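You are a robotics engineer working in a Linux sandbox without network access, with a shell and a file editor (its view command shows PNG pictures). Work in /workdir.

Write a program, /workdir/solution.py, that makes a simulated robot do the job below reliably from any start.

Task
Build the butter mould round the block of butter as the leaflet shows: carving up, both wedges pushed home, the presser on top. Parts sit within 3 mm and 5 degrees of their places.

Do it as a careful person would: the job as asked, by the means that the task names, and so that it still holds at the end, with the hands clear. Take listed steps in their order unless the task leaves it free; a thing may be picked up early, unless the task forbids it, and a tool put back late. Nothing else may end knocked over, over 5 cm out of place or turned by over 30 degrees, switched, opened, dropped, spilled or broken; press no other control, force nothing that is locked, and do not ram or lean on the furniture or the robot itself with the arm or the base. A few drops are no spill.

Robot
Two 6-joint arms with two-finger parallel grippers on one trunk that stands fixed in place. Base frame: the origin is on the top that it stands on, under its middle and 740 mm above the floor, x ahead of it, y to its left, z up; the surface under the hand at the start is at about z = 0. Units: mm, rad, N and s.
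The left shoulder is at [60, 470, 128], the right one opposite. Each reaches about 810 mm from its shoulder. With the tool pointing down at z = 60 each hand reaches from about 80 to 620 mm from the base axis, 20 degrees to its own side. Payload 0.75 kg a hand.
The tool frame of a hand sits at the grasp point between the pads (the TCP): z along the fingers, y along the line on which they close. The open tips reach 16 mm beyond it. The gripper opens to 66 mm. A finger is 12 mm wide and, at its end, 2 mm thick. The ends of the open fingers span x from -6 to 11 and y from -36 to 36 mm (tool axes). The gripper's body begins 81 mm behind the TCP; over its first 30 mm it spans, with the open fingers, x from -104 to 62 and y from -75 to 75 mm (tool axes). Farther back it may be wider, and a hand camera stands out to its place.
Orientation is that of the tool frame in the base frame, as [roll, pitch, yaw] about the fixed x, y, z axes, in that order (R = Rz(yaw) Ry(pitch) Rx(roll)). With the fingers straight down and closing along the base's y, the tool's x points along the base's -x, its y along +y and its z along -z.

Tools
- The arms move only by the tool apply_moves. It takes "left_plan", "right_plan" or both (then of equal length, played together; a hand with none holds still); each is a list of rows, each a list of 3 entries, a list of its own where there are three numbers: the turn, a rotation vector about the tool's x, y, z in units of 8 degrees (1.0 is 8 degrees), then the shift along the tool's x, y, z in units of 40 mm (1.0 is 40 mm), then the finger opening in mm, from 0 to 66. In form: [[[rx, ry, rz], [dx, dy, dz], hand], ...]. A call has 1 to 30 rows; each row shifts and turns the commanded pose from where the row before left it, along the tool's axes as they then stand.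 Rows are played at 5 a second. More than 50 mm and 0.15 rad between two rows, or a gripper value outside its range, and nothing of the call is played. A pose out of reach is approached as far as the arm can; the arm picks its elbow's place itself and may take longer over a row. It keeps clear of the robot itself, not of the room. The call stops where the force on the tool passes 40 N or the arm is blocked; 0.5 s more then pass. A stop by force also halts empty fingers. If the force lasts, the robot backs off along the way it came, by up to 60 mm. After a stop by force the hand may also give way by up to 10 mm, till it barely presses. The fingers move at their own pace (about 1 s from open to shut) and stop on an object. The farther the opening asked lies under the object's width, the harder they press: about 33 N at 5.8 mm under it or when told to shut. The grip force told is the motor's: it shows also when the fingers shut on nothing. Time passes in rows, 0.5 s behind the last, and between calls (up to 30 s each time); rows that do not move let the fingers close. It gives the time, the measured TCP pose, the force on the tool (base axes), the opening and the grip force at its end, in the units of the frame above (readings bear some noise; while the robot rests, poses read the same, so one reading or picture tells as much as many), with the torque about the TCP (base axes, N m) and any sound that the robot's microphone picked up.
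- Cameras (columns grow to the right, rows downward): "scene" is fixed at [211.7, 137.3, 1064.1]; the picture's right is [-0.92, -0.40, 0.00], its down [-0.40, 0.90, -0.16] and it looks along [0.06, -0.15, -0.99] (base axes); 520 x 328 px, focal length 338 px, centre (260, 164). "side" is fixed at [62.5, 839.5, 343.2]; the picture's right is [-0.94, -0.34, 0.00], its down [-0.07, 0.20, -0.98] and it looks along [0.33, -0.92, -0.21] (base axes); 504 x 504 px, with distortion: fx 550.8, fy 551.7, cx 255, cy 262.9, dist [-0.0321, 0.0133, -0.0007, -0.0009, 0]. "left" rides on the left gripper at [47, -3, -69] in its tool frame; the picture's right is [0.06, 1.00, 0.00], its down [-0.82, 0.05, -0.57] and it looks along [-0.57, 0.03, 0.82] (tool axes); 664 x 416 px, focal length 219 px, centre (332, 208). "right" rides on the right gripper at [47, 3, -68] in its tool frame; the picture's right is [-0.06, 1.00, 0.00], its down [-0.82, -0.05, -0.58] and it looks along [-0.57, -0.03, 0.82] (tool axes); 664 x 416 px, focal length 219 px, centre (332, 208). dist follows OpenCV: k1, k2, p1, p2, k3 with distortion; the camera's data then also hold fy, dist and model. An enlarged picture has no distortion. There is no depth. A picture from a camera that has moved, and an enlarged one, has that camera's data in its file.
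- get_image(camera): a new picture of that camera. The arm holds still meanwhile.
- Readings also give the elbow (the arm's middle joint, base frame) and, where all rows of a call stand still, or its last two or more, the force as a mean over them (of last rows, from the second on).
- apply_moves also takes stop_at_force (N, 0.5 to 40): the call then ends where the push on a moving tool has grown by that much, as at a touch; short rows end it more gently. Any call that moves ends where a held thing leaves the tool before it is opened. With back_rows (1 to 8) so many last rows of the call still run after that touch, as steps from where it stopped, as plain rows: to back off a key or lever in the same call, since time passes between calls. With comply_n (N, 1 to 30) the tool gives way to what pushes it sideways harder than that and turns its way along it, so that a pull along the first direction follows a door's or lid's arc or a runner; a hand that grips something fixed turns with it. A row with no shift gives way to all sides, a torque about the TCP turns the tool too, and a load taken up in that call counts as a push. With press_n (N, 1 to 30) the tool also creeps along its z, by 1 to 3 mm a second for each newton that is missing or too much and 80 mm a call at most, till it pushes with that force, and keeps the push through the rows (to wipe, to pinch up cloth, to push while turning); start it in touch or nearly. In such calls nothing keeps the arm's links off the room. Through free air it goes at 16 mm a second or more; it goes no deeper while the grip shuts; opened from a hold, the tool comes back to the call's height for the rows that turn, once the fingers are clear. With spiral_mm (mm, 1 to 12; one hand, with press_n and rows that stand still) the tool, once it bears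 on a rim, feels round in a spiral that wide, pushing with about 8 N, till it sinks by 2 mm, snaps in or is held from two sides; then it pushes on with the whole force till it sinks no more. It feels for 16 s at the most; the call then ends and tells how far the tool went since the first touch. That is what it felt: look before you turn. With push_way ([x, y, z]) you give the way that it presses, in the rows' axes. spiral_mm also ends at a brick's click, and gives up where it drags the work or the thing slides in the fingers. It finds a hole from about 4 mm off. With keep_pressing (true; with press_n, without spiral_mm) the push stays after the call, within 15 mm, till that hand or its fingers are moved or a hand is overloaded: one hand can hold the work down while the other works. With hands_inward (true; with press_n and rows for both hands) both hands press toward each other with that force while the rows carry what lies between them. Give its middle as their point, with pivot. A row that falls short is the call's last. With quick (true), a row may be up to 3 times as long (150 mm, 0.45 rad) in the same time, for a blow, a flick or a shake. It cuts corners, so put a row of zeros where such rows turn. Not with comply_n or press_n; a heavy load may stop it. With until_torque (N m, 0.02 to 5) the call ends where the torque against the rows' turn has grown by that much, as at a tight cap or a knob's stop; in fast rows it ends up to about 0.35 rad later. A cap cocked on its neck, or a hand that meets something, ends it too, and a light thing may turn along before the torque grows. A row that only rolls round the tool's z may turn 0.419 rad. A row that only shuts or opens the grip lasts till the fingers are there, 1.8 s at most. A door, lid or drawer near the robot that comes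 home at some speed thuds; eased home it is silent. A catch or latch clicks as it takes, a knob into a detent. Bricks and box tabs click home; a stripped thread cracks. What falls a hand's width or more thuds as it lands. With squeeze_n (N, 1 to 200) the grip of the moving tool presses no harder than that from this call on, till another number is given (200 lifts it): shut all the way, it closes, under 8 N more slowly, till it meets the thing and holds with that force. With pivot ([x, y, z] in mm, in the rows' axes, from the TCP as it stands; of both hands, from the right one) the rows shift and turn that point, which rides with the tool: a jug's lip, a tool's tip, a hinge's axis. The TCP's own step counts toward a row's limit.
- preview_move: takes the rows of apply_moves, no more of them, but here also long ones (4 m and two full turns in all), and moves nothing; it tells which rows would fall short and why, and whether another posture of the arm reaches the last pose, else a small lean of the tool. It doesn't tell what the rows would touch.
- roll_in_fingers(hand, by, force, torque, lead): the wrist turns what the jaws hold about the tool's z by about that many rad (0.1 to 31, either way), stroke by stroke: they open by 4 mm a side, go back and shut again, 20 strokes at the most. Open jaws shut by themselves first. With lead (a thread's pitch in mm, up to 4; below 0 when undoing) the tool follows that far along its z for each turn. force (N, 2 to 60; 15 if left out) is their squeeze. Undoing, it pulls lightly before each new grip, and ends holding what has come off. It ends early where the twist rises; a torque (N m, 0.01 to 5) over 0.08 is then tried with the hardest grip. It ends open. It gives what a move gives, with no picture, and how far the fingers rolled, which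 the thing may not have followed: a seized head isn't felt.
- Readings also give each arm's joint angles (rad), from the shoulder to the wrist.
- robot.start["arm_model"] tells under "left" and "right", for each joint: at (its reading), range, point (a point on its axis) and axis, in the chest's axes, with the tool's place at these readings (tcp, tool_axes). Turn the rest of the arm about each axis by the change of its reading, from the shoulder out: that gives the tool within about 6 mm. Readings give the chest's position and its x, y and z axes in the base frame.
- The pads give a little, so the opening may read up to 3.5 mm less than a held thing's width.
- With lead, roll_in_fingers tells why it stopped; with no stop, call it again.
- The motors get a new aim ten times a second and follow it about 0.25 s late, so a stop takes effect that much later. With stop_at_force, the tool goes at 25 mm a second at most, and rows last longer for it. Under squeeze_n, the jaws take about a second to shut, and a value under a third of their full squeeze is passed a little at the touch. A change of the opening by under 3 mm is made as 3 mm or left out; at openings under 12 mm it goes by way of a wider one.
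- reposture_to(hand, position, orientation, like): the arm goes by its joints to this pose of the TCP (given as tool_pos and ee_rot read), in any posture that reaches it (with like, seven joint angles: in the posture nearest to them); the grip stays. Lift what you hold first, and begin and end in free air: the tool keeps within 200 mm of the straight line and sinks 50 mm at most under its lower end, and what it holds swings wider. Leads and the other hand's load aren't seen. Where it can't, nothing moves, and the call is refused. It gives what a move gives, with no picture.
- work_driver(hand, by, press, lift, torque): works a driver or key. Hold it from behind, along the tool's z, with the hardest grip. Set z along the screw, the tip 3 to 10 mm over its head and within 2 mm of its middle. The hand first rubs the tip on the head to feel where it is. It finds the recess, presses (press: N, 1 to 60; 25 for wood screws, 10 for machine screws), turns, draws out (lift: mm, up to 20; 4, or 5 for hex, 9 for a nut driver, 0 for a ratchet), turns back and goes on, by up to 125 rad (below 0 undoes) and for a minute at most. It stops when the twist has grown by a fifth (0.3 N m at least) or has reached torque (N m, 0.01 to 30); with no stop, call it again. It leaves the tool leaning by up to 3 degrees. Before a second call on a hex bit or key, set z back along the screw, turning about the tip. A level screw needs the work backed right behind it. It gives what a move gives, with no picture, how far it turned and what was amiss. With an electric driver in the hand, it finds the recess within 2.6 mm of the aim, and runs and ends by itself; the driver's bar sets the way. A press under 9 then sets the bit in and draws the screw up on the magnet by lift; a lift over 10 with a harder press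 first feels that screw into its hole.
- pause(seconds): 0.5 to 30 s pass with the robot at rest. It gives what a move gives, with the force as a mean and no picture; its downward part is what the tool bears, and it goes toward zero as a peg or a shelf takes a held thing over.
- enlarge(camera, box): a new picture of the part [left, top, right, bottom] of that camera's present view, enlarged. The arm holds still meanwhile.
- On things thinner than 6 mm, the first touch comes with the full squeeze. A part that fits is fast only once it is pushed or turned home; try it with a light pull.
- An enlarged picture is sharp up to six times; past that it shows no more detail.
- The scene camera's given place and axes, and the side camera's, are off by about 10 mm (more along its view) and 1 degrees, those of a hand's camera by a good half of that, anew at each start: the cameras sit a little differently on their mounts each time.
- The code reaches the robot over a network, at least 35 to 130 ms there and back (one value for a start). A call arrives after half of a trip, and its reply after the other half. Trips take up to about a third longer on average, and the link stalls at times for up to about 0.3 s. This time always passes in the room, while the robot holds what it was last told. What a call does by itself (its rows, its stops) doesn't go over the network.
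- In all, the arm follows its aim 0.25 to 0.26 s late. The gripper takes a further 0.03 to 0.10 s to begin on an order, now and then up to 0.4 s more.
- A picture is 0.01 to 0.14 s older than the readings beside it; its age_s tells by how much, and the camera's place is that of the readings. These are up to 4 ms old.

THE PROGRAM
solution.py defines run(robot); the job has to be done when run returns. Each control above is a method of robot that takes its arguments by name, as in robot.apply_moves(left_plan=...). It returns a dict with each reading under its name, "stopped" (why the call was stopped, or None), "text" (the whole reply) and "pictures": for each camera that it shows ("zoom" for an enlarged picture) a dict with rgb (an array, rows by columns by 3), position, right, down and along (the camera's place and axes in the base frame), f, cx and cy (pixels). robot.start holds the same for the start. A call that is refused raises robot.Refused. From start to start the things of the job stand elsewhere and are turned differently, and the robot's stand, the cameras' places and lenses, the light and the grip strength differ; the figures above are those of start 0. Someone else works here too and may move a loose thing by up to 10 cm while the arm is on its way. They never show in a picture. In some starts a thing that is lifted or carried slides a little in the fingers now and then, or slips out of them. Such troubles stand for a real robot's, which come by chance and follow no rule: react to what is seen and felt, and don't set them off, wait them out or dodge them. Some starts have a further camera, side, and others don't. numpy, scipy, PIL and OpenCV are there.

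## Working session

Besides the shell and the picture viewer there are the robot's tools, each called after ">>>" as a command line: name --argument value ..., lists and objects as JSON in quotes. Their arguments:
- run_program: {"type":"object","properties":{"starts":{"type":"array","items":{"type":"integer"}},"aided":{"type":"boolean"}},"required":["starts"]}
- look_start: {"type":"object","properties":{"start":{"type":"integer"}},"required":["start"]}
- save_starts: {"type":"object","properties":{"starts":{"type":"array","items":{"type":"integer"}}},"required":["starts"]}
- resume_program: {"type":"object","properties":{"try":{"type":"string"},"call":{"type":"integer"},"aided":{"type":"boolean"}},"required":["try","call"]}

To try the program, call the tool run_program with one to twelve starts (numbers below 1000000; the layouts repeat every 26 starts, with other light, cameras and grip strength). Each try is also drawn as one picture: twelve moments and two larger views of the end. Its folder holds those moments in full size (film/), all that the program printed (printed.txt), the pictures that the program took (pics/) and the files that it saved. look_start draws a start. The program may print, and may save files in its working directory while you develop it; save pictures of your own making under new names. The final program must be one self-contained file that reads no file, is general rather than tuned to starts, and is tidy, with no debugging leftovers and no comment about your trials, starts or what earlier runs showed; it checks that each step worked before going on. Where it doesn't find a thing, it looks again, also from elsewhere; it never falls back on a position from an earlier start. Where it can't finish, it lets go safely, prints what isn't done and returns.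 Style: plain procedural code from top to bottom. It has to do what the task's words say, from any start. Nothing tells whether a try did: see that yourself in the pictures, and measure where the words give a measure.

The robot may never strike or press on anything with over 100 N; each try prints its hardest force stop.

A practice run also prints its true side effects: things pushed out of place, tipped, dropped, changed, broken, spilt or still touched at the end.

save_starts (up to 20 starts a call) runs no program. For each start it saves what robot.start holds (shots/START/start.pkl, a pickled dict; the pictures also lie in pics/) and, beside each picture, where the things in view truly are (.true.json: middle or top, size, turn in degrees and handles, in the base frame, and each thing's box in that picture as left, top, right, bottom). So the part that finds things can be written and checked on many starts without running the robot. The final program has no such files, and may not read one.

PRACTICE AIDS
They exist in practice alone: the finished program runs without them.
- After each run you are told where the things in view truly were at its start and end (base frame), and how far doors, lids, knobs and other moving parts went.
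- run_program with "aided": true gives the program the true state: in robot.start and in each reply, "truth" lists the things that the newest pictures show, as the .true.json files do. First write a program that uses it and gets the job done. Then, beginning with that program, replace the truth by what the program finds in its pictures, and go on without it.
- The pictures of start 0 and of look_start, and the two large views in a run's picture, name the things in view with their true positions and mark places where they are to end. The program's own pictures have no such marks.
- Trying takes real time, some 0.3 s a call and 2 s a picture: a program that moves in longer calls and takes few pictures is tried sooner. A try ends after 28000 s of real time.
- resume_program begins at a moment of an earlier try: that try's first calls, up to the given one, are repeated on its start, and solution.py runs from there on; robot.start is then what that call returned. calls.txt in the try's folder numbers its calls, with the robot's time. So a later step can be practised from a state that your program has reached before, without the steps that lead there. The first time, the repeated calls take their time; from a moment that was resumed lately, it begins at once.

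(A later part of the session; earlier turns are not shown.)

```bash
cd /workdir; ls; wc -l src/*; grep "LOCATE\|NOTE" runs/025_start*/log.txt | cut -c1-260
```

```text
__pycache__
b0.jpg
b2.jpg
b3.jpg
b4.jpg
b5.jpg
build.sh
dev
m.png
m1.png
mkall.sh
mont.py
pics
res.sh
runs
shots
solution.py
src
start0
  120 src/10_base.py
  179 src/20_shapes.py
  208 src/30_vision.py
  338 src/40_motion.py
  162 src/50_look.py
  308 src/60_survey.py
  231 src/70_plan.py
  237 src/80_work.py
 1783 total
runs/025_start52/log.txt:NOTE dropped side board 1
runs/025_start52/log.txt:LOCATE c70 side board 1 True [410.6 302.9  60.4] yaw -90 tilt 0 z 8..113 10s TRUTH [407.0, 302.0, 61.0] -89.0 0 [8.0, 113.0] TRUTH [459.0, 302.0, 61.0] -89.0 0 [8.0, 113.0]
runs/025_start52/log.txt:NOTE dropped end board 1
runs/025_start52/log.txt:LOCATE c114 end board 1 True [ 428.2 -209.    47.8] yaw -96 tilt 0 z 8..87 11s TRUTH [430.0, -210.0, 48.0] -5.0 0 [8.0, 87.0] TRUTH [483.0, -215.0, 48.0] -5.0 0 [8.0, 87.0]
runs/025_start52/log.txt:NOTE dropped wedge 1
runs/025_start52/log.txt:LOCATE c157 wedge 1 True [316.  -84.9   4.2] yaw 24 tilt 89 z -4..12 7s TRUTH [315.0, -88.0, 6.0] 26.0 87 [-4.0, 15.0] TRUTH [319.0, -269.0, 57.0] -53.0 0 [8.0, 105.0]
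runs/025_start52/log.txt:NOTE dropped plate
runs/025_start52/log.txt:LOCATE c197 plate True [292.8  22.5  22.8] yaw 70 tilt 3 z 12..33 8s TRUTH [291.0, 21.0, 26.0] -110.0 0 [18.0, 33.0]
runs/025_start52/log.txt:NOTE dropped butter
runs/025_start52/log.txt:LOCATE c236 butter True [177.  284.9  26.1] yaw -65 tilt 0 z 4..48 10s TRUTH [173.0, 282.0, 28.0] -64.0 0 [6.0, 50.0]
runs/025_start52/log.txt:LOCATE c237 wedge 1 True [311.6 -82.6   8.8] yaw -155 tilt 90 z 2..16 5s TRUTH [316.0, -90.0, 6.0] 28.0 87 [-4.0, 15.0] TRUTH [319.0, -269.0, 57.0] -53.0 0 [8.0, 105.0]
runs/025_start52/log.txt:NOTE the tie bar is not where it was
runs/025_start52/log.txt:LOCATE c267 wedge 1 True [312.9 -86.5  11.7] yaw 26 tilt 94 z 0..23 6s TRUTH [316.0, -90.0, 6.0] 28.0 87 [-4.0, 15.0] TRUTH [319.0, -269.0, 57.0] -53.0 0 [8.0, 105.0]
runs/025_start52/log.txt:NOTE dropped presser
runs/025_start52/log.txt:LOCATE c310 presser False [    0.     0. -1970.] yaw -90 tilt 0 z -2000..-1940 7s TRUTH [397.0, -159.0, 30.0] 67.0 139 [-30.0, 90.0]
runs/025_start52/log.txt:LOCATE c311 end board 1 True [ 434.1 -210.2   47.6] yaw -96 tilt 9 z 8..87 7s TRUTH [436.0, -211.0, 47.0] -5.0 10 [8.0, 87.0] TRUTH [483.0, -215.0, 48.0] -5.0 0 [8.0, 87.0]
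runs/025_start52/log.txt:LOCATE c326 presser True [ 396.5 -156.6   30.5] yaw 67 tilt 139 z -7..90 9s TRUTH [397.0, -159.0, 30.0] 67.0 139 [-30.0, 90.0]
runs/025_start52/log.txt:NOTE dropped side board 2
runs/025_start52/log.txt:LOCATE c370 side board 2 True [468.2 304.1  60.3] yaw -90 tilt 9 z 8..113 10s TRUTH [405.0, 302.0, 61.0] -89.0 0 [8.0, 113.0] TRUTH [464.0, 304.0, 61.0] -89.0 9 [8.0, 113.0]
runs/025_start52/log.txt:LOCATE c371 wedge 1 True [313.6 -86.9   9.4] yaw -153 tilt 85 z -1..20 5s TRUTH [315.0, -90.0, 6.0] 28.0 87 [-4.0, 15.0] TRUTH [319.0, -269.0, 57.0] -53.0 0 [8.0, 105.0]
runs/025_start52/log.txt:NOTE dropped end board 2
runs/025_start52/log.txt:LOCATE c420 end board 2 True [381.3 -30.4  49.6] yaw 100 tilt 58 z 16..83 8s TRUTH [436.0, -211.0, 47.0] -5.0 10 [8.0, 87.0] TRUTH [381.0, -32.0, 50.0] 31.0 58 [16.0, 83.0]
runs/025_start52/log.txt:LOCATE c421 wedge 1 True [313.3 -85.8   9.4] yaw 26 tilt 88 z 1..18 4s TRUTH [315.0, -90.0, 6.0] 28.0 87 [-4.0, 15.0] TRUTH [319.0, -269.0, 57.0] -53.0 0 [8.0, 105.0]
runs/025_start52/log.txt:NOTE dropped wedge 2
runs/025_start52/log.txt:LOCATE c463 wedge 2 True [314.5 -87.3   6.9] yaw 27 tilt 87 z -3..17 5s TRUTH [315.0, -90.0, 6.0] 27.0 87 [-4.0, 15.0] TRUTH [345.0, -99.0, 12.0] 31.0 88 [-3.0, 28.0]
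runs/025_start52/log.txt:LOCATE c464 wedge 1 True [345.1 -96.8  15.8] yaw -153 tilt 99 z -2..33 5s TRUTH [315.0, -90.0, 6.0] 27.0 87 [-4.0, 15.0] TRUTH [345.0, -99.0, 12.0] 31.0 88 [-3.0, 28.0]
runs/025_start58/log.txt:NOTE dropped side board 1
runs/025_start58/log.txt:LOCATE c72 side board 1 True [305.7 161.9  15.4] yaw -88 tilt 79 z -1..29 9s TRUTH [303.0, 167.0, 16.0] -89.0 78 [-1.0, 33.0] TRUTH [493.0, 293.0, 61.0] -85.0 0 [8.0, 113.0]
runs/025_start58/log.txt:NOTE dropped end board 1
runs/025_start58/log.txt:LOCATE c112 end board 1 True [ 357.1 -186.8   47.6] yaw -67 tilt 0 z 8..87 9s TRUTH [353.0, -182.0, 48.0] 23.0 0 [8.0, 87.0] TRUTH [401.0, -161.0, 48.0] 23.0 0 [8.0, 87.0]
runs/025_start58/log.txt:NOTE dropped wedge 1
runs/025_start58/log.txt:LOCATE c153 wedge 1 True [ 276.7 -152.7   12.1] yaw -115 tilt 90 z -0..24 7s TRUTH [267.0, -148.0, 12.0] 178.0 90 [0.0, 24.0] TRUTH [351.0, -388.0, 57.0] -102.0 0 [8.0, 105.0]
runs/025_start58/log.txt:NOTE dropped butter
runs/025_start58/log.txt:LOCATE c198 butter True [193.  148.3  33.1] yaw 10 tilt 11 z 1..66 10s TRUTH [190.0, 154.0, 32.0] -170.0 10 [0.0, 65.0]
runs/025_start58/log.txt:NOTE dropped tie bar 1
runs/025_start58/log.txt:LOCATE c242 tie bar 1 True [ 232.8 -123.8   24. ] yaw 144 tilt 92 z 15..33 7s TRUTH [228.0, -120.0, 29.0] 52.0 6 [18.0, 41.0] TRUTH [324.0, -502.0, 8.0] 39.0 0 [0.0, 15.0]
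runs/025_start58/log.txt:NOTE dropped presser
runs/025_start58/log.txt:LOCATE c283 presser True [145.9 -66.8  51.7] yaw 80 tilt 17 z 15..85 10s TRUTH [142.0, -61.0, 52.0] 80.0 17 [15.0, 89.0]
runs/025_start58/log.txt:LOCATE c284 tie bar 1 True [ 245.9 -137.2   30.4] yaw -42 tilt 7 z 17..44 3s TRUTH [242.0, -132.0, 30.0] 48.0 6 [18.0, 42.0] TRUTH [324.0, -502.0, 8.0] 39.0 0 [0.0, 15.0]
runs/025_start58/log.txt:NOTE dropped side board 2
runs/025_start58/log.txt:LOCATE c326 side board 2 True [482.  263.5  75.9] yaw -84 tilt 1 z 23..129 8s TRUTH [304.0, 167.0, 16.0] -89.0 78 [-1.0, 32.0] TRUTH [481.0, 268.0, 77.0] -84.0 0 [24.0, 129.0]
runs/025_start58/log.txt:NOTE dropped end board 2
runs/025_start58/log.txt:LOCATE c373 end board 2 True [311.7  21.6   5.3] yaw -65 tilt 90 z -0..11 10s TRUTH [352.0, -183.0, 48.0] 23.0 0 [8.0, 87.0] TRUTH [308.0, 26.0, 5.0] -155.0 90 [0.0, 10.0]
runs/025_start58/log.txt:LOCATE c374 tie bar 1 True [ 247.2 -129.6   23.7] yaw -82 tilt 21 z -1..49 4s TRUTH [243.0, -125.0, 25.0] 7.0 21 [0.0, 50.0] TRUTH [324.0, -502.0, 8.0] 39.0 0 [0.0, 15.0]
runs/025_start58/log.txt:NOTE dropped wedge 2
runs/025_start58/log.txt:LOCATE c413 wedge 2 True [ 355.8 -394.1   53.6] yaw -103 tilt 2 z 5..103 6s TRUTH [267.0, -148.0, 12.0] 74.0 90 [0.0, 24.0] TRUTH [350.0, -388.0, 57.0] -102.0 0 [8.0, 105.0]
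runs/025_start61/log.txt:NOTE dropped side board 1
runs/025_start61/log.txt:LOCATE c69 side board 1 True [380.8 111.4  87.8] yaw -101 tilt 22 z 11..162 11s TRUTH [388.0, 114.0, 88.0] -102.0 22 [11.0, 165.0] TRUTH [465.0, 185.0, 61.0] -98.0 0 [8.0, 113.0]
runs/025_start61/log.txt:NOTE dropped end board 1
runs/025_start61/log.txt:LOCATE c110 end board 1 True [ 490.7 -188.6   47.8] yaw -116 tilt 1 z 8..87 12s TRUTH [497.0, -187.0, 48.0] -26.0 0 [8.0, 87.0] TRUTH [544.0, -210.0, 48.0] -26.0 0 [8.0, 87.0]
runs/025_start61/log.txt:NOTE dropped wedge 1
runs/025_start61/log.txt:LOCATE c155 wedge 1 True [ 392.6 -131.6   47.1] yaw 88 tilt 1 z -2..96 7s TRUTH [398.0, -130.0, 49.0] -92.0 1 [0.0, 97.0] TRUTH [434.0, -388.0, 57.0] -90.0 0 [8.0, 105.0]
runs/025_start61/log.txt:NOTE dropped plate
runs/025_start61/log.txt:LOCATE c198 plate True [239.8  47.1   8.1] yaw 18 tilt 1 z -1..17 8s TRUTH [246.0, 50.0, 8.0] -162.0 0 [0.0, 15.0]
runs/025_start61/log.txt:NOTE dropped butter
runs/025_start61/log.txt:LOCATE c240 butter True [302.4 153.6  21.2] yaw -80 tilt 0 z -1..43 10s TRUTH [310.0, 157.0, 22.0] 100.0 0 [0.0, 44.0]
runs/025_start61/log.txt:LOCATE c241 side board 1 True [321.9  82.3  46. ] yaw -101 tilt 86 z 18..73 7s TRUTH [329.0, 85.0, 46.0] -102.0 85 [17.0, 75.0] TRUTH [466.0, 185.0, 61.0] -98.0 0 [8.0, 113.0]
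runs/025_start61/log.txt:NOTE dropped tie bar 1
runs/025_start61/log.txt:LOCATE c286 tie bar 1 True [ 219.3 -177.9    8.2] yaw -157 tilt 3 z 0..16 4s TRUTH [225.0, -176.0, 8.0] 113.0 0 [0.0, 15.0] TRUTH [263.0, -207.0, 8.0] 150.0 0 [0.0, 15.0]
runs/025_start61/log.txt:NOTE dropped presser
runs/025_start61/log.txt:LOCATE c329 presser True [ 354.4 -199.6   29.5] yaw 100 tilt 5 z -4..61 7s TRUTH [363.0, -198.0, 30.0] -80.0 0 [0.0, 60.0]
runs/025_start61/log.txt:LOCATE c330 wedge 1 True [523.8  12.2  27.1] yaw 2 tilt 91 z 13..41 6s TRUTH [398.0, -130.0, 49.0] -92.0 1 [0.0, 97.0] TRUTH [434.0, -388.0, 57.0] -90.0 0 [8.0, 105.0]
runs/025_start61/log.txt:NOTE dropped side board 2
runs/025_start61/log.txt:LOCATE c373 side board 2 True [468.8 142.5  31.7] yaw -92 tilt 65 z -1..61 10s TRUTH [329.0, 85.0, 46.0] -102.0 85 [17.0, 75.0] TRUTH [476.0, 145.0, 32.0] -92.0 64 [-1.0, 64.0]
runs/025_start61/log.txt:NOTE dropped end board 2
runs/025_start61/log.txt:LOCATE c417 end board 2 True [ 528.7 -212.5   53.1] yaw 153 tilt 90 z 18..88 7s TRUTH [494.0, -188.0, 48.0] -26.0 0 [8.0, 87.0] TRUTH [537.0, -210.0, 47.0] -27.0 10 [8.0, 87.0]
runs/025_start61/log.txt:LOCATE c418 tie bar 1 True [ 219.1 -177.9    8.2] yaw -157 tilt 3 z 0..16 4s TRUTH [225.0, -176.0, 8.0] 113.0 0 [0.0, 15.0] TRUTH [263.0, -207.0, 8.0] 150.0 0 [0.0, 15.0]
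runs/025_start61/log.txt:NOTE dropped wedge 2
runs/025_start61/log.txt:LOCATE c462 wedge 2 True [ 392.4 -131.7   47.9] yaw -91 tilt 1 z -1..97 5s TRUTH [398.0, -130.0, 49.0] -92.0 1 [0.0, 97.0] TRUTH [422.0, -366.0, 48.0] 9.0 90 [36.0, 60.0]
```

```bash
cd /workdir; cat src/10_base* src/20_shapes* src/30_vision*
```

```text
"""Build the butter mould round the block of butter, in the leaflet's order.

Every thing is a small solid model. The cameras fit these models to the edges in their
pictures, which tells where things lie and where the hands truly are. One hand carries
a part, the other one watches, and the last millimetres are found by touch.
Units are mm and rad; a pose is a 4 x 4 matrix.
"""
import itertools

import cv2
import numpy as np
from scipy.linalg import block_diag
from scipy.spatial.transform import Rotation

inv = np.linalg.inv
norm = np.linalg.norm
RANDOM = np.random.default_rng(0)


# ---------------------------------------------------------------- poses

def frame(axes, origin=(0, 0, 0)):
    pose = np.eye(4)
    pose[:3, :3] = axes
    pose[:3, 3] = origin
    return pose


def shift(x=0, y=0, z=0):
    return np.array([[1, 0, 0, x], [0, 1, 0, y], [0, 0, 1, z], [0, 0, 0, 1.0]])


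def rot_x(angle):
    c, s = np.cos(angle), np.sin(angle)
    return np.array([[1, 0, 0, 0], [0, c, -s, 0], [0, s, c, 0], [0, 0, 0, 1]])


def rot_y(angle):
    c, s = np.cos(angle), np.sin(angle)
    return np.array([[c, 0, s, 0], [0, 1, 0, 0], [-s, 0, c, 0], [0, 0, 0, 1]])


def rot_z(angle):
    c, s = np.cos(angle), np.sin(angle)
    return np.array([[c, -s, 0, 0], [s, c, 0, 0], [0, 0, 1, 0], [0, 0, 0, 1]])


HALF_TURN = rot_z(np.pi)


def from_steps(steps):
    """The pose that a shift and a rotation vector (six numbers) lead to."""
    return frame(Rotation.from_rotvec(steps[3:]).as_matrix(), steps[:3])


def to_steps(pose):
    return np.r_[pose[:3, 3], Rotation.from_matrix(pose[:3, :3]).as_rotvec()]


def carry(pose, points):
    return points @ pose[:3, :3].T + pose[:3, 3]


def apart(a, b):
    """Distance and angle between two poses."""
    steps = to_steps(inv(a) @ b)
    return norm(steps[:3]), norm(steps[3:])


def between(a, b, mm, rad):
    """Evenly spaced poses from a (left out) to b."""
    steps = to_steps(inv(a) @ b)
    count = int(max(norm(steps[:3]) / mm, norm(steps[3:]) / rad)) + 1
    return [a @ from_steps(steps * k / count) for k in range(1, count + 1)]


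def heading(pose):
    return np.arctan2(pose[1, 0], pose[0, 0])


# ---------------------------------------------------------------- the arms' geometry

HANDS = ('left', 'right')
OTHER = {'left': 'right', 'right': 'left'}
SENSE = {'left': -1, 'right': 1}
SHOULDER = {'left': np.array([60, 470, 128.0]), 'right': np.array([60, -470, 128.0])}
UPPER_ARM, FOREARM, WRIST_TO_TOOL = np.array([60, 0, 300.0]), 300, 200
JOINT_LOW = np.array([-1.9, -1.7, 0.3, -2.6, 0.3, -3.02])
JOINT_HIGH = np.array([1.9, 1.18, 2.9, 2.6, 2.15, 3.02])


def arm_links(hand, q):
    """Elbow, wrist and tool pose for the six joint angles q."""
    sense = SENSE[hand]
    upper = rot_z(sense * q[0]) @ rot_y(q[1])
    lower = upper @ rot_y(q[2])
    elbow = SHOULDER[hand] + upper[:3, :3] @ UPPER_ARM
    wrist = elbow + FOREARM * lower[:3, 2]
    tool = lower @ rot_z(sense * q[3]) @ rot_y(q[4]) @ rot_z(sense * q[5])
    tool[:3, 3] = wrist + WRIST_TO_TOOL * tool[:3, 2]
    return elbow, wrist, tool


def tool_at(hand, q):
    return arm_links(hand, q)[2]


def joints_for(hand, tool):
    """Joint angles for a tool pose, elbow up; None where it is out of reach."""
    sense, upper = SENSE[hand], norm(UPPER_ARM)
    x, y, z = tool[:3, 3] - WRIST_TO_TOOL * tool[:3, 2] - SHOULDER[hand]
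    cos = (x * x + y * y + z * z - upper ** 2 - FOREARM ** 2) / (2 * upper * FOREARM)
    if abs(cos) > 1:
        return None
    bend, crook = np.arccos(cos), np.arctan2(UPPER_ARM[0], UPPER_ARM[2])
    lean = np.arctan2(np.hypot(x, y), z) - np.arctan2(FOREARM * np.sin(bend), upper + FOREARM * cos)
    swing = np.arctan2(y, x)
    m = (rot_z(swing) @ rot_y(lean + bend)).T @ tool
    return np.array([sense * swing, lean - crook, bend + crook, sense * np.arctan2(m[1, 2], m[0, 2]),
                     np.arccos(np.clip(m[2, 2], -1, 1)), sense * np.arctan2(m[2, 1], -m[2, 0])])


# ---------------------------------------------------------------- models of the things

COLOUR = {'table': (110, 128, 148), 'oak': (145, 112, 84), 'beech': (190, 164, 130), 'walnut': (88, 63, 52),
          'pin': (130, 100, 72), 'butter': (240, 223, 164), 'paper': (198, 184, 168), 'white': (214, 208, 203),
          'black': (45, 45, 45), 'hole': (33, 22, 18)}


def oblong(x0, x1, y0, y1, z):
    return np.array([[x0, y0, z], [x1, y0, z], [x1, y1, z], [x0, y1, z]], float)


def loft(low, high, stuff):
    """The convex solid between two outlines: its faces, edges and enclosing ball."""
    corners = np.r_[low, high]
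    middle = corners.mean(0)
    low_next, high_next = np.roll(low, -1, 0), np.roll(high, -1, 0)
    lids = [np.cross(ring[1] - ring[0], ring[2] - ring[1]) for ring in (low, high)]
    normals = np.r_[np.cross(high_next - low, high - low_next), lids]
    on_face = np.r_[low, low[:1], high[:1]]
    normals *= (np.sign(np.sum(normals * (on_face - middle), 1)) / norm(normals, axis=1))[:, None]
    edges = np.stack([np.r_[low, high, low], np.r_[low_next, high_next, high]], 1)
    return dict(normals=normals, offsets=np.sum(normals * on_face, 1), edges=edges, middle=middle,
                radius=norm(corners - middle, axis=1).max(), stuff=stuff)


def block(x0, x1, y0, y1, z0, z1, stuff):
    return loft(oblong(x0, x1, y0, y1, z0), oblong(x0, x1, y0, y1, z1), stuff)


def bevelled_foot(x, y):
    return loft(oblong(2.3 - x, x - 2.3, 2.3 - y, y - 2.3, 0), oblong(-x, x, -y, y, 4.5), 'beech')


def turned(x, outline, stuff, sides=12):
    """A round piece standing at x, from a list of (radius, height)."""
    angle = np.arange(sides) * 2 * np.pi / sides
    rings = [np.c_[x + r * np.cos(angle), r * np.sin(angle), np.full(sides, z)] for r, z in outline]
    return [loft(low, high, stuff) for low, high in zip(rings, rings[1:])]


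def rounded(x, y, height, radius, stuff):
    """A block with all its edges rounded off."""
    arc = np.radians([15, 45, 75])
    out, up = np.array([np.cos(arc), np.sin(arc)]) / np.cos(arc[0])
    rings = []
    for wide, z in zip(np.r_[out[::-1], out], np.r_[radius * (1 - up[::-1]), height - radius * (1 - up)]):
        ring = np.c_[x + radius * (wide * out - 1), y + radius * (wide * up - 1), np.full(3, z)]
        ring = np.r_[ring, ring[::-1] * (-1, 1, 1)]
        rings.append(np.r_[ring, ring * (-1, -1, 1)])
    return [loft(low, high, stuff) for low, high in zip(rings, rings[1:])]


def butter(width):
    """The butter, which is narrower while it is gripped."""
    return rounded(56, width / 2, 44, 4.2, 'butter')


def rack(x, y, height, slot):
    """A block with two dark slots in its top."""
    return [block(-x, x, -y, y, 0, height, 'walnut')] + mirrored([block(*slot, 8, height + 0.02, 'hole')], -1, -1)


def mirrored(solids, x, y):
    """The solids together with their image under x -> x * sign, y -> y * sign."""
    signs = np.array([x, y, 1.0])
    return solids + [dict(solid, **{key: solid[key] * signs for key in ('normals', 'edges', 'middle')})
                     for solid in solids]


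BED_QUARTER = [block(90.35, 105, 29.7, 42.3, 0, 18, 'oak'), block(13, 20, 44, 66, 18, 60, 'oak'),
               loft(oblong(13, 20, 44, 66, 60), oblong(15, 20, 44, 66, 64), 'oak')]
BED_HALF = mirrored(BED_QUARTER, -1, 1) + turned(35, [(4, 18), (4, 24), (2.75, 26)], 'beech') + [
    block(-105, 105, 42.3, 66, 0, 18, 'oak'), block(-90.35, 90.35, 29.7, 42.3, 0, 12, 'oak'),
    loft(oblong(-13, 13, 48, 66, 18), oblong(-13, 13, 53, 66, 60), 'oak'),
    loft(oblong(-13, 13, 53, 66, 60), oblong(-13, 13, 56, 66, 64), 'oak')]
SIDE_END = [block(70.4, 90, -6, 6, 4.5, 85, 'beech'), block(59.6, 70.4, -1, 6, 4.5, 85, 'beech')] + turned(
    80.3, [(3.5, 85), (3.5, 103), (2.25, 105)], 'pin')
WEDGE_OUTLINES = [oblong(-x, x, -y, y, z)
                  for x, y, z in ((10, 3, 0), (12, 3.23, 4), (12, 6.5, 60), (12, 6.5, 95), (10, 4.5, 97))]

# Each model has its origin in the middle of its foot, x along its length and z up.
SOLIDS = {
    'bed': [block(-105, 105, -29.7, 29.7, 0, 18, 'oak')] + mirrored(BED_HALF, -1, -1),
    'plate': [block(-59, 59, -29, 29, 0, 15, 'beech')],
    'butter': butter(53),
    'side board': [block(-59.6, 59.6, -6, 6, 4.5, 85, 'beech'), bevelled_foot(90, 6)] + mirrored(SIDE_END, -1, 1),
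    'end board': [block(-34.5, 34.5, -5, 5, 4.5, 79, 'beech'), bevelled_foot(34.5, 5)],
    'wedge': [loft(low, high, 'walnut') for low, high in zip(WEDGE_OUTLINES, WEDGE_OUTLINES[1:])],
    'tie bar': [block(-50, 50, -8, 8, 0, 15, 'walnut')]
    + mirrored(turned(36, [(4.3, 14), (4.3, 15.02)], 'hole'), -1, 1),
    'presser': [block(-58.5, 58.5, -29, 29, 0, 12, 'beech')]
    + turned(0, [(11, 12), (11, 38), (16.2, 41), (16.2, 55), (11.2, 60)], 'beech', 16),
    'leaflet': [loft(oblong(-210, 210, -96.7, -96.6, 5.5), oblong(-210, 210, 56, 56.1, 264), 'paper')],
    'long rack': rack(103.5, 45, 24, (-90.8, 90.8, 19.3, 32.7)),
    'short rack': rack(47.5, 44, 24, (-35.3, 35.3, 20.3, 31.7)),
    'wedge rack': rack(62, 23, 36, (18.2, 43.8, -5.2, 5.2)),
}

# Plain boxes round each thing, to keep clear of.
BOXES = {
    'bed': [(-105, 105, -66, 66, 0, 18), (-20, 20, 44, 66, 0, 64), (-20, 20, -66, -44, 0, 64),
            (-39, 39, -4, 4, 0, 26)],
    'side board': [(-90, 90, -6, 6, 0, 85), (76.8, 83.8, -3.5, 3.5, 85, 105), (-83.8, -76.8, -3.5, 3.5, 85, 105)],
    'presser': [(-58.5, 58.5, -29, 29, 0, 12), (-16, 16, -16, 16, 0, 60)],
    'leaflet': [(-210, 210, 21 * step - 96, 96, 0, 38 * step + 38) for step in range(7)],
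}
for key, solids in SOLIDS.items():
    corners = np.concatenate([solid['edges'][:, 0] for solid in solids])
    BOXES.setdefault(key, [tuple(np.c_[corners.min(0), corners.max(0)].ravel())])

# A hand, in the tool's axes. A finger is a row of outlines, measured from its own jaw.
FINGER_OUTLINES = [oblong(-1.5, 8.4, -0.15, 1.45, 16), oblong(-16.55, 16.55, 4.06, 19.6, -25),
                   oblong(-27, 27, 7, 30, -58), oblong(-22, 22, 7, 30, -81)]
FINGER = [loft(FINGER_OUTLINES[1], FINGER_OUTLINES[0], 'black'),
          dict(loft(FINGER_OUTLINES[2], FINGER_OUTLINES[1], 'black'), edges=np.zeros((0, 2, 3)))]
GRIPPER_BOXES = [(-30, 25, -75, 75, -112, -81), (38, 64, -14, 14, -108, -76), (-45, 30, -32, 32, -230, -112),
                 (-108, -45, -26, 26, -162, -105)]
GRIPPER = [block(*box, 'black') for box in GRIPPER_BOXES]


# ---------------------------------------------------------------- the picture of the world

# Each node is a thing, a hand or a camera, with its pose in its parent (None: the robot's base).
NODES = {}
NOWHERE = shift(z=-2000) @ rot_z(-np.pi / 2)


def kind(name):
    return name.rstrip(' 12')


def put(name, parent, pose, solids=None):
    if solids is None:
        solids = SOLIDS.get(kind(name), ())
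    NODES[name] = dict(parent=parent, pose=pose, home=pose, origin=NOWHERE, solids=solids)


def world(name):
    if name is None:
        return np.eye(4)
    return world(NODES[name]['parent']) @ NODES[name]['pose']


def attach(name, parent, pose=None):
    """Let a node ride with another one, from where it is or from the given place in the world."""
    NODES[name].update(pose=inv(world(parent)) @ (world(name) if pose is None else pose), parent=parent)


def move_node(name, pose):
    attach(name, NODES[name]['parent'], pose)


def set_poses(poses):
    for name, pose in poses.items():
        NODES[name]['pose'] = pose


def rides_on(name, carrier):
    while name is not None and name != carrier:
        name = NODES[name]['parent']
    return name is not None


def things(carrier=None):
    """The things on the table, or a carrier with the things that ride on it."""
    if carrier is not None:
        return [name for name in NODES if kind(name) in BOXES and rides_on(name, carrier)]
    return [name for name in NODES if kind(name) in BOXES and not any(rides_on(name, hand) for hand in HANDS)]


def corners_of(names):
    return np.concatenate([carry(world(name), np.array(list(itertools.product(box[:2], box[2:4], box[4:]))))
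                           for name in names for box in BOXES[kind(name)]])


def foot_of(name):
    return oblong(*BOXES[kind(name)][0][:4], 0)


# ---------------------------------------------------------------- fitting the models to pictures

TABLE_TOP = 1.0
# Brightness and two colour differences, from the logarithms of red, green and blue.
TINTS = np.array([[1 / 3, 1 / 3, 1 / 3], [0.9, 0, -0.9], [-0.6, 1.2, -0.6]])
STUFFS = list(COLOUR)
LOG_COLOUR = np.log([COLOUR[stuff] for stuff in STUFFS])


def project(view, points):
    """Pixels and depths of points of the world."""
    local = carry(inv(world(view['camera'])), points)
    return view['f'] * local[..., :2] / np.maximum(local[..., 2:], 1) + view['centre'], local[..., 2]


def rays(view, pixels):
    local = np.c_[(pixels - view['centre']) / view['f'], np.ones(len(pixels))]
    return local @ world(view['camera'])[:3, :3].T


def inside(view, pixels, border=0):
    size = np.array(view['rgb'].shape[1::-1])
    return np.all((pixels > border) & (pixels < size - border), -1)


def cast(view, pixels, names=NODES):
    """Depth, surface normal and stuff that the models show at these pixels."""
    eye, way = world(view['camera'])[:3, 3], rays(view, pixels)
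    depth = (TABLE_TOP - eye[2]) / np.minimum(way[:, 2], -1e-3)
    normal = np.tile([0, 0, 1.0], (len(way), 1))
    stuff = np.full(len(way), STUFFS.index('table'))
    length = norm(way, axis=1)
    for name in names:
        pose = world(name)
        start, local = carry(inv(pose), eye), way @ pose[:3, :3]
        for solid in NODES[name]['solids']:
            to_middle = solid['middle'] - start
            near = np.flatnonzero((local @ to_middle / length) ** 2 > to_middle @ to_middle - solid['radius'] ** 2)
            if not len(near):
                continue
            slope = local[near] @ solid['normals'].T + 1e-12
            reach = (solid['offsets'] - solid['normals'] @ start) / slope
            entries = np.where(slope < 0, reach, -1e9)
            entry = entries.max(1)
            hit = (entry < np.where(slope < 0, 1e9, reach).min(1)) & (entry > 0) & (entry < depth[near])
            depth[near[hit]] = entry[hit]
            normal[near[hit]] = solid['normals'][entries[hit].argmax(1)] @ pose[:3, :3].T
            stuff[near[hit]] = STUFFS.index(solid['stuff'])
    return depth, normal, stuff


def edge_marks(view, names, spacing=7):
    """Points on the edges of these nodes that should show, with the change of colour across them."""
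    rows = []
    for number, name in enumerate(names):
        edges, pose = np.concatenate([solid['edges'] for solid in NODES[name]['solids']]), world(name)
        ends, depth = project(view, carry(pose, edges))
        length = norm(ends[:, 1] - ends[:, 0], axis=1)
        count = (np.clip(np.round(length / spacing), length > 2.5, 150) * (depth.max(1) > 15)).astype(int)
        edge = np.repeat(np.arange(len(edges)), count)
        share = (np.arange(len(edge)) - (np.cumsum(count) - count)[edge] + 0.5) / count[edge]
        run = edges[edge, 1] - edges[edge, 0]
        point = edges[edge, 0] + run * share[:, None]
        pixel, depth = project(view, carry(pose, point))
        along = project(view, carry(pose, point + 1e-4 * run))[0] - pixel
        along /= norm(along, axis=1, keepdims=True) + 1e-12
        row = np.c_[point, pixel, -along[:, 1], along[:, 0], depth, np.full(len(edge), number)]
        rows.append(row[(depth > 15) & inside(view, pixel, 6)])
    rows = np.concatenate(rows)
    pixel, across, depth = rows[:, 3:5], rows[:, 5:7], rows[:, 7]
    probes = [pixel + step * across for step in (-0.25, 0.25, -2.5, 2.5)]
    reach, normal, stuff = [a.reshape(4, len(rows), *a.shape[1:]) for a in cast(view, np.concatenate(probes))]
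    spot = rays(view, pixel) * depth[:, None]
    touches = np.array([abs(np.sum(normal[k] * (rays(view, probes[k]) * reach[k][:, None] - spot), 1)) < 0.05
                        for k in (0, 1)])
    in_sight = touches.any(0) & (touches | (reach[:2] > depth)).all(0)
    in_sight &= reach[:2].max(0) > depth * (1 - 2 / view['f']) - 0.4
    shows = (np.sum(normal[0] * normal[1], 1) < 0.8) | (stuff[0] != stuff[1])
    shows |= ~touches.all(0) & (abs(reach[0] - reach[1]) > 2)
    shade = LOG_COLOUR[stuff] + 0.45 * np.clip(normal[..., 2:], 0, 1)
    alone = (abs(shade[2:] - shade[:2]).max(2) < np.maximum(0.6 * abs(shade[1] - shade[0]).max(1), 0.15)).all(0)
    black = stuff[:2] == STUFFS.index('black')
    change = (shade[1] - shade[0]) @ TINTS.T
    change[black.any(0), 1:] = 0
    keep = in_sight & shows & alone & ~black.all(0)
    return dict(names=names, point=rows[keep, :3], across=across[keep], node=rows[keep, 8].astype(int),
                change=change[keep], plain=(stuff[0] != stuff[1])[keep])


def marks_in_world(marks):
    poses = np.array([world(name) for name in marks['names']])[marks['node']]
    return np.einsum('nij,nj->ni', poses[:, :3, :3], marks['point']) + poses[:, :3, 3]


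def edge_strength(slope, change):
    """How well a slope of the tints agrees with the expected change of colour."""
    size = norm(change, axis=-1)
    agreeing = np.sum(slope * change, -1) / (size + 1e-9)
    return np.where(size > 0.2, np.maximum(agreeing, -0.25 * agreeing), 0.7 * abs(slope[..., 0]))


def find_edges(view, marks, spread):
    """For each mark the nearest good edge of the picture, and how far it can be trusted."""
    pixel, across = project(view, marks_in_world(marks))[0], marks['across']
    if not len(pixel):
        return pixel, np.zeros(0)
    offsets = np.arange(-int(2.5 * spread) - 4, int(2.5 * spread) + 5)
    profile = 0
    for step in range(-2, 3):
        start = pixel + step * across[:, ::-1] * (1, -1) - 0.5
        grid = (start[:, None] + offsets[:, None] * across[:, None]).astype(np.float32)
        profile += cv2.remap(view['rgb'], grid, None, cv2.INTER_LINEAR, borderMode=cv2.BORDER_REPLICATE) / 5
    level = cv2.blur(profile, (9, 1)) + 12
    slope = cv2.filter2D(profile, -1, np.array([[-0.25, -0.5, 0, 0.5, 0.25]]))
    strength = edge_strength((slope / level) @ TINTS.T, marks['change'][:, None])
    peak = np.zeros(strength.shape, bool)
    peak[:, 2:-2] = (strength[:, 2:-2] > strength[:, 1:-3]) & (strength[:, 2:-2] >= strength[:, 3:-1])
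    merit = peak * strength ** 2 / (strength ** 2 + 0.07 ** 2) * np.exp(-0.5 * (offsets / (spread + 0.7)) ** 2)
    each, best = np.arange(len(pixel)), np.clip(merit.argmax(1), 2, len(offsets) - 3)
    strength = edge_strength((slope / level[each, best][:, None]) @ TINTS.T, marks['change'][:, None])
    before, top, after = (strength[each, best + k] for k in (-1, 0, 1))
    offset = offsets[best] + np.clip(0.5 * (before - after) / np.minimum(before - 2 * top + after, -1e-6), -1, 1)
    return pixel + offset[:, None] * across, (merit.max(1) > 0) * top ** 2 / (top ** 2 + 0.07 ** 2)


def sensitivity(view, marks, free):
    """By how many pixels each mark moves across its edge as each free node shifts and turns."""
    camera, points = world(view['camera']), marks_in_world(marks)
    local = carry(inv(camera), points)
    pull = np.c_[marks['across'], -np.sum(marks['across'] * local[:, :2], 1) / local[:, 2]]
    pull = pull * view['f'] / local[:, 2:] @ camera[:3, :3].T
    columns = []
    for name in free:
        sign = np.array([rides_on(seen, name) for seen in marks['names']], float) - rides_on(view['camera'], name)
        pose = world(name)
        own = pull @ pose[:3, :3]
        columns.append(sign[marks['node'], None] * np.c_[own, np.cross(carry(inv(pose), points), own)])
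    return np.hstack(columns)


def fit(sights, free, spreads=(6, 4, 2.5, 1.5, 1), expected=None):
    """Move the free nodes till the models lie on the pictures' edges.

    sights lists (view, names of the nodes to fit in it); free gives each node's leeway round its
    expected pose, as six standard deviations or as a covariance. Returns, for each name, the share of its
    edges found; a missing edge counts less where it has the same stuff on both sides.
    """
    expected = {name: NODES[name]['pose'] for name in free} | (expected or {})
    stiffness = inv(block_diag(*[each if np.ndim(each) == 2 else np.diag(each) ** 2 for each in free.values()]))
    for spread in spreads:
        found = []
        for view, names in sights:
            marks = view['marks'] = edge_marks(view, names)
            found.append((view, marks) + find_edges(view, marks, spread))
        for narrowing in (0.8, 0.55, 0.35):
            strain = np.concatenate([to_steps(inv(expected[name]) @ NODES[name]['pose']) for name in free])
            matrix, drive = stiffness.copy(), -stiffness @ strain
            for view, marks, edge, trust in found:
                miss = np.sum((edge - project(view, marks_in_world(marks))[0]) * marks['across'], 1)
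                weight = trust / (1 + (miss / max(0.7, spread * narrowing)) ** 2) ** 2 / (1 + 0.3 * spread) ** 2
                slopes = sensitivity(view, marks, free)
                matrix += slopes.T * weight @ slopes
                drive += slopes.T * weight @ miss
                marks['good'] = (abs(miss) < 1.2) & (trust > 0.25)
            for name, steps in zip(free, np.linalg.solve(matrix, drive).reshape(-1, 6)):
                NODES[name]['pose'] = NODES[name]['pose'] @ from_steps(steps)
    tally = {}
    for view, marks, _, _ in found:
        counts = np.c_[marks['good'], np.where(marks['good'] | marks['plain'], 1, 0.4)]
        view['share'] = counts[:, 0].sum() / (counts[:, 1].sum() + 5)
        for number, name in enumerate(marks['names']):
            for key in (name, 'all'):
                tally[key] = tally.get(key, (0, 5)) + counts[marks['node'] == number].sum(0)
    return {name: good / count for name, (good, count) in tally.items()}


def steps_grid(**ranges):
    """All combinations of small motions; each axis is given as (extent, spacing)."""
    axes = []
    for axis in ('x', 'y', 'z', 'rx', 'ry', 'rz'):
        extent, spacing = ranges.get(axis, (0, 1))
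        axes.append(np.arange(-round(extent / spacing), round(extent / spacing) + 1) * spacing)
    return np.stack(np.meshgrid(*axes), -1).reshape(-1, 6).astype(float)


def best_motion(sights, pivot, steps, blur_mm):
    """Of the given motions about the pivot, the one that best lays the models on the edges."""
    score, turns = np.zeros(len(steps)), Rotation.from_rotvec(steps[:, 3:]).as_matrix()
    for view, names in sights:
        marks = edge_marks(view, names, 10)
        if not len(marks['node']):
            continue
        some = RANDOM.permutation(len(marks['node']))[:200]
        points, across = marks_in_world(marks)[some], marks['across'][some].astype(np.float32)
        blur = np.clip(blur_mm * view['f'] / np.median(project(view, points)[1]), 1, 12)
        tints = (np.log(cv2.GaussianBlur(view['rgb'], (0, 0), blur) + 12) @ TINTS.T).astype(np.float32)
        slopes = [cv2.Sobel(tints, -1, dx, 1 - dx, scale=0.3 * blur) for dx in (1, 0)]
        local = carry(inv(pivot), points)
        for some_steps in np.array_split(np.arange(len(steps)), len(steps) // 2000 + 1):
            tried = local @ turns[some_steps].transpose(0, 2, 1) + steps[some_steps, None, :3]
            pixel = (project(view, carry(pivot, tried))[0] - 0.5).astype(np.float32)
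            right, down = (cv2.remap(slope, pixel, None, cv2.INTER_NEAREST) for slope in slopes)
            strength = edge_strength(right * across[:, :1] + down * across[:, 1:], marks['change'][some])
            strength = np.maximum(strength - norm(right * across[:, 1:] - down * across[:, :1], axis=-1), 0)
            score[some_steps] += np.sum(strength / (strength + 0.25), 1)
    return pivot @ from_steps(steps[np.argmax(score - 1e-6 * norm(steps, axis=1))]) @ inv(pivot)
```

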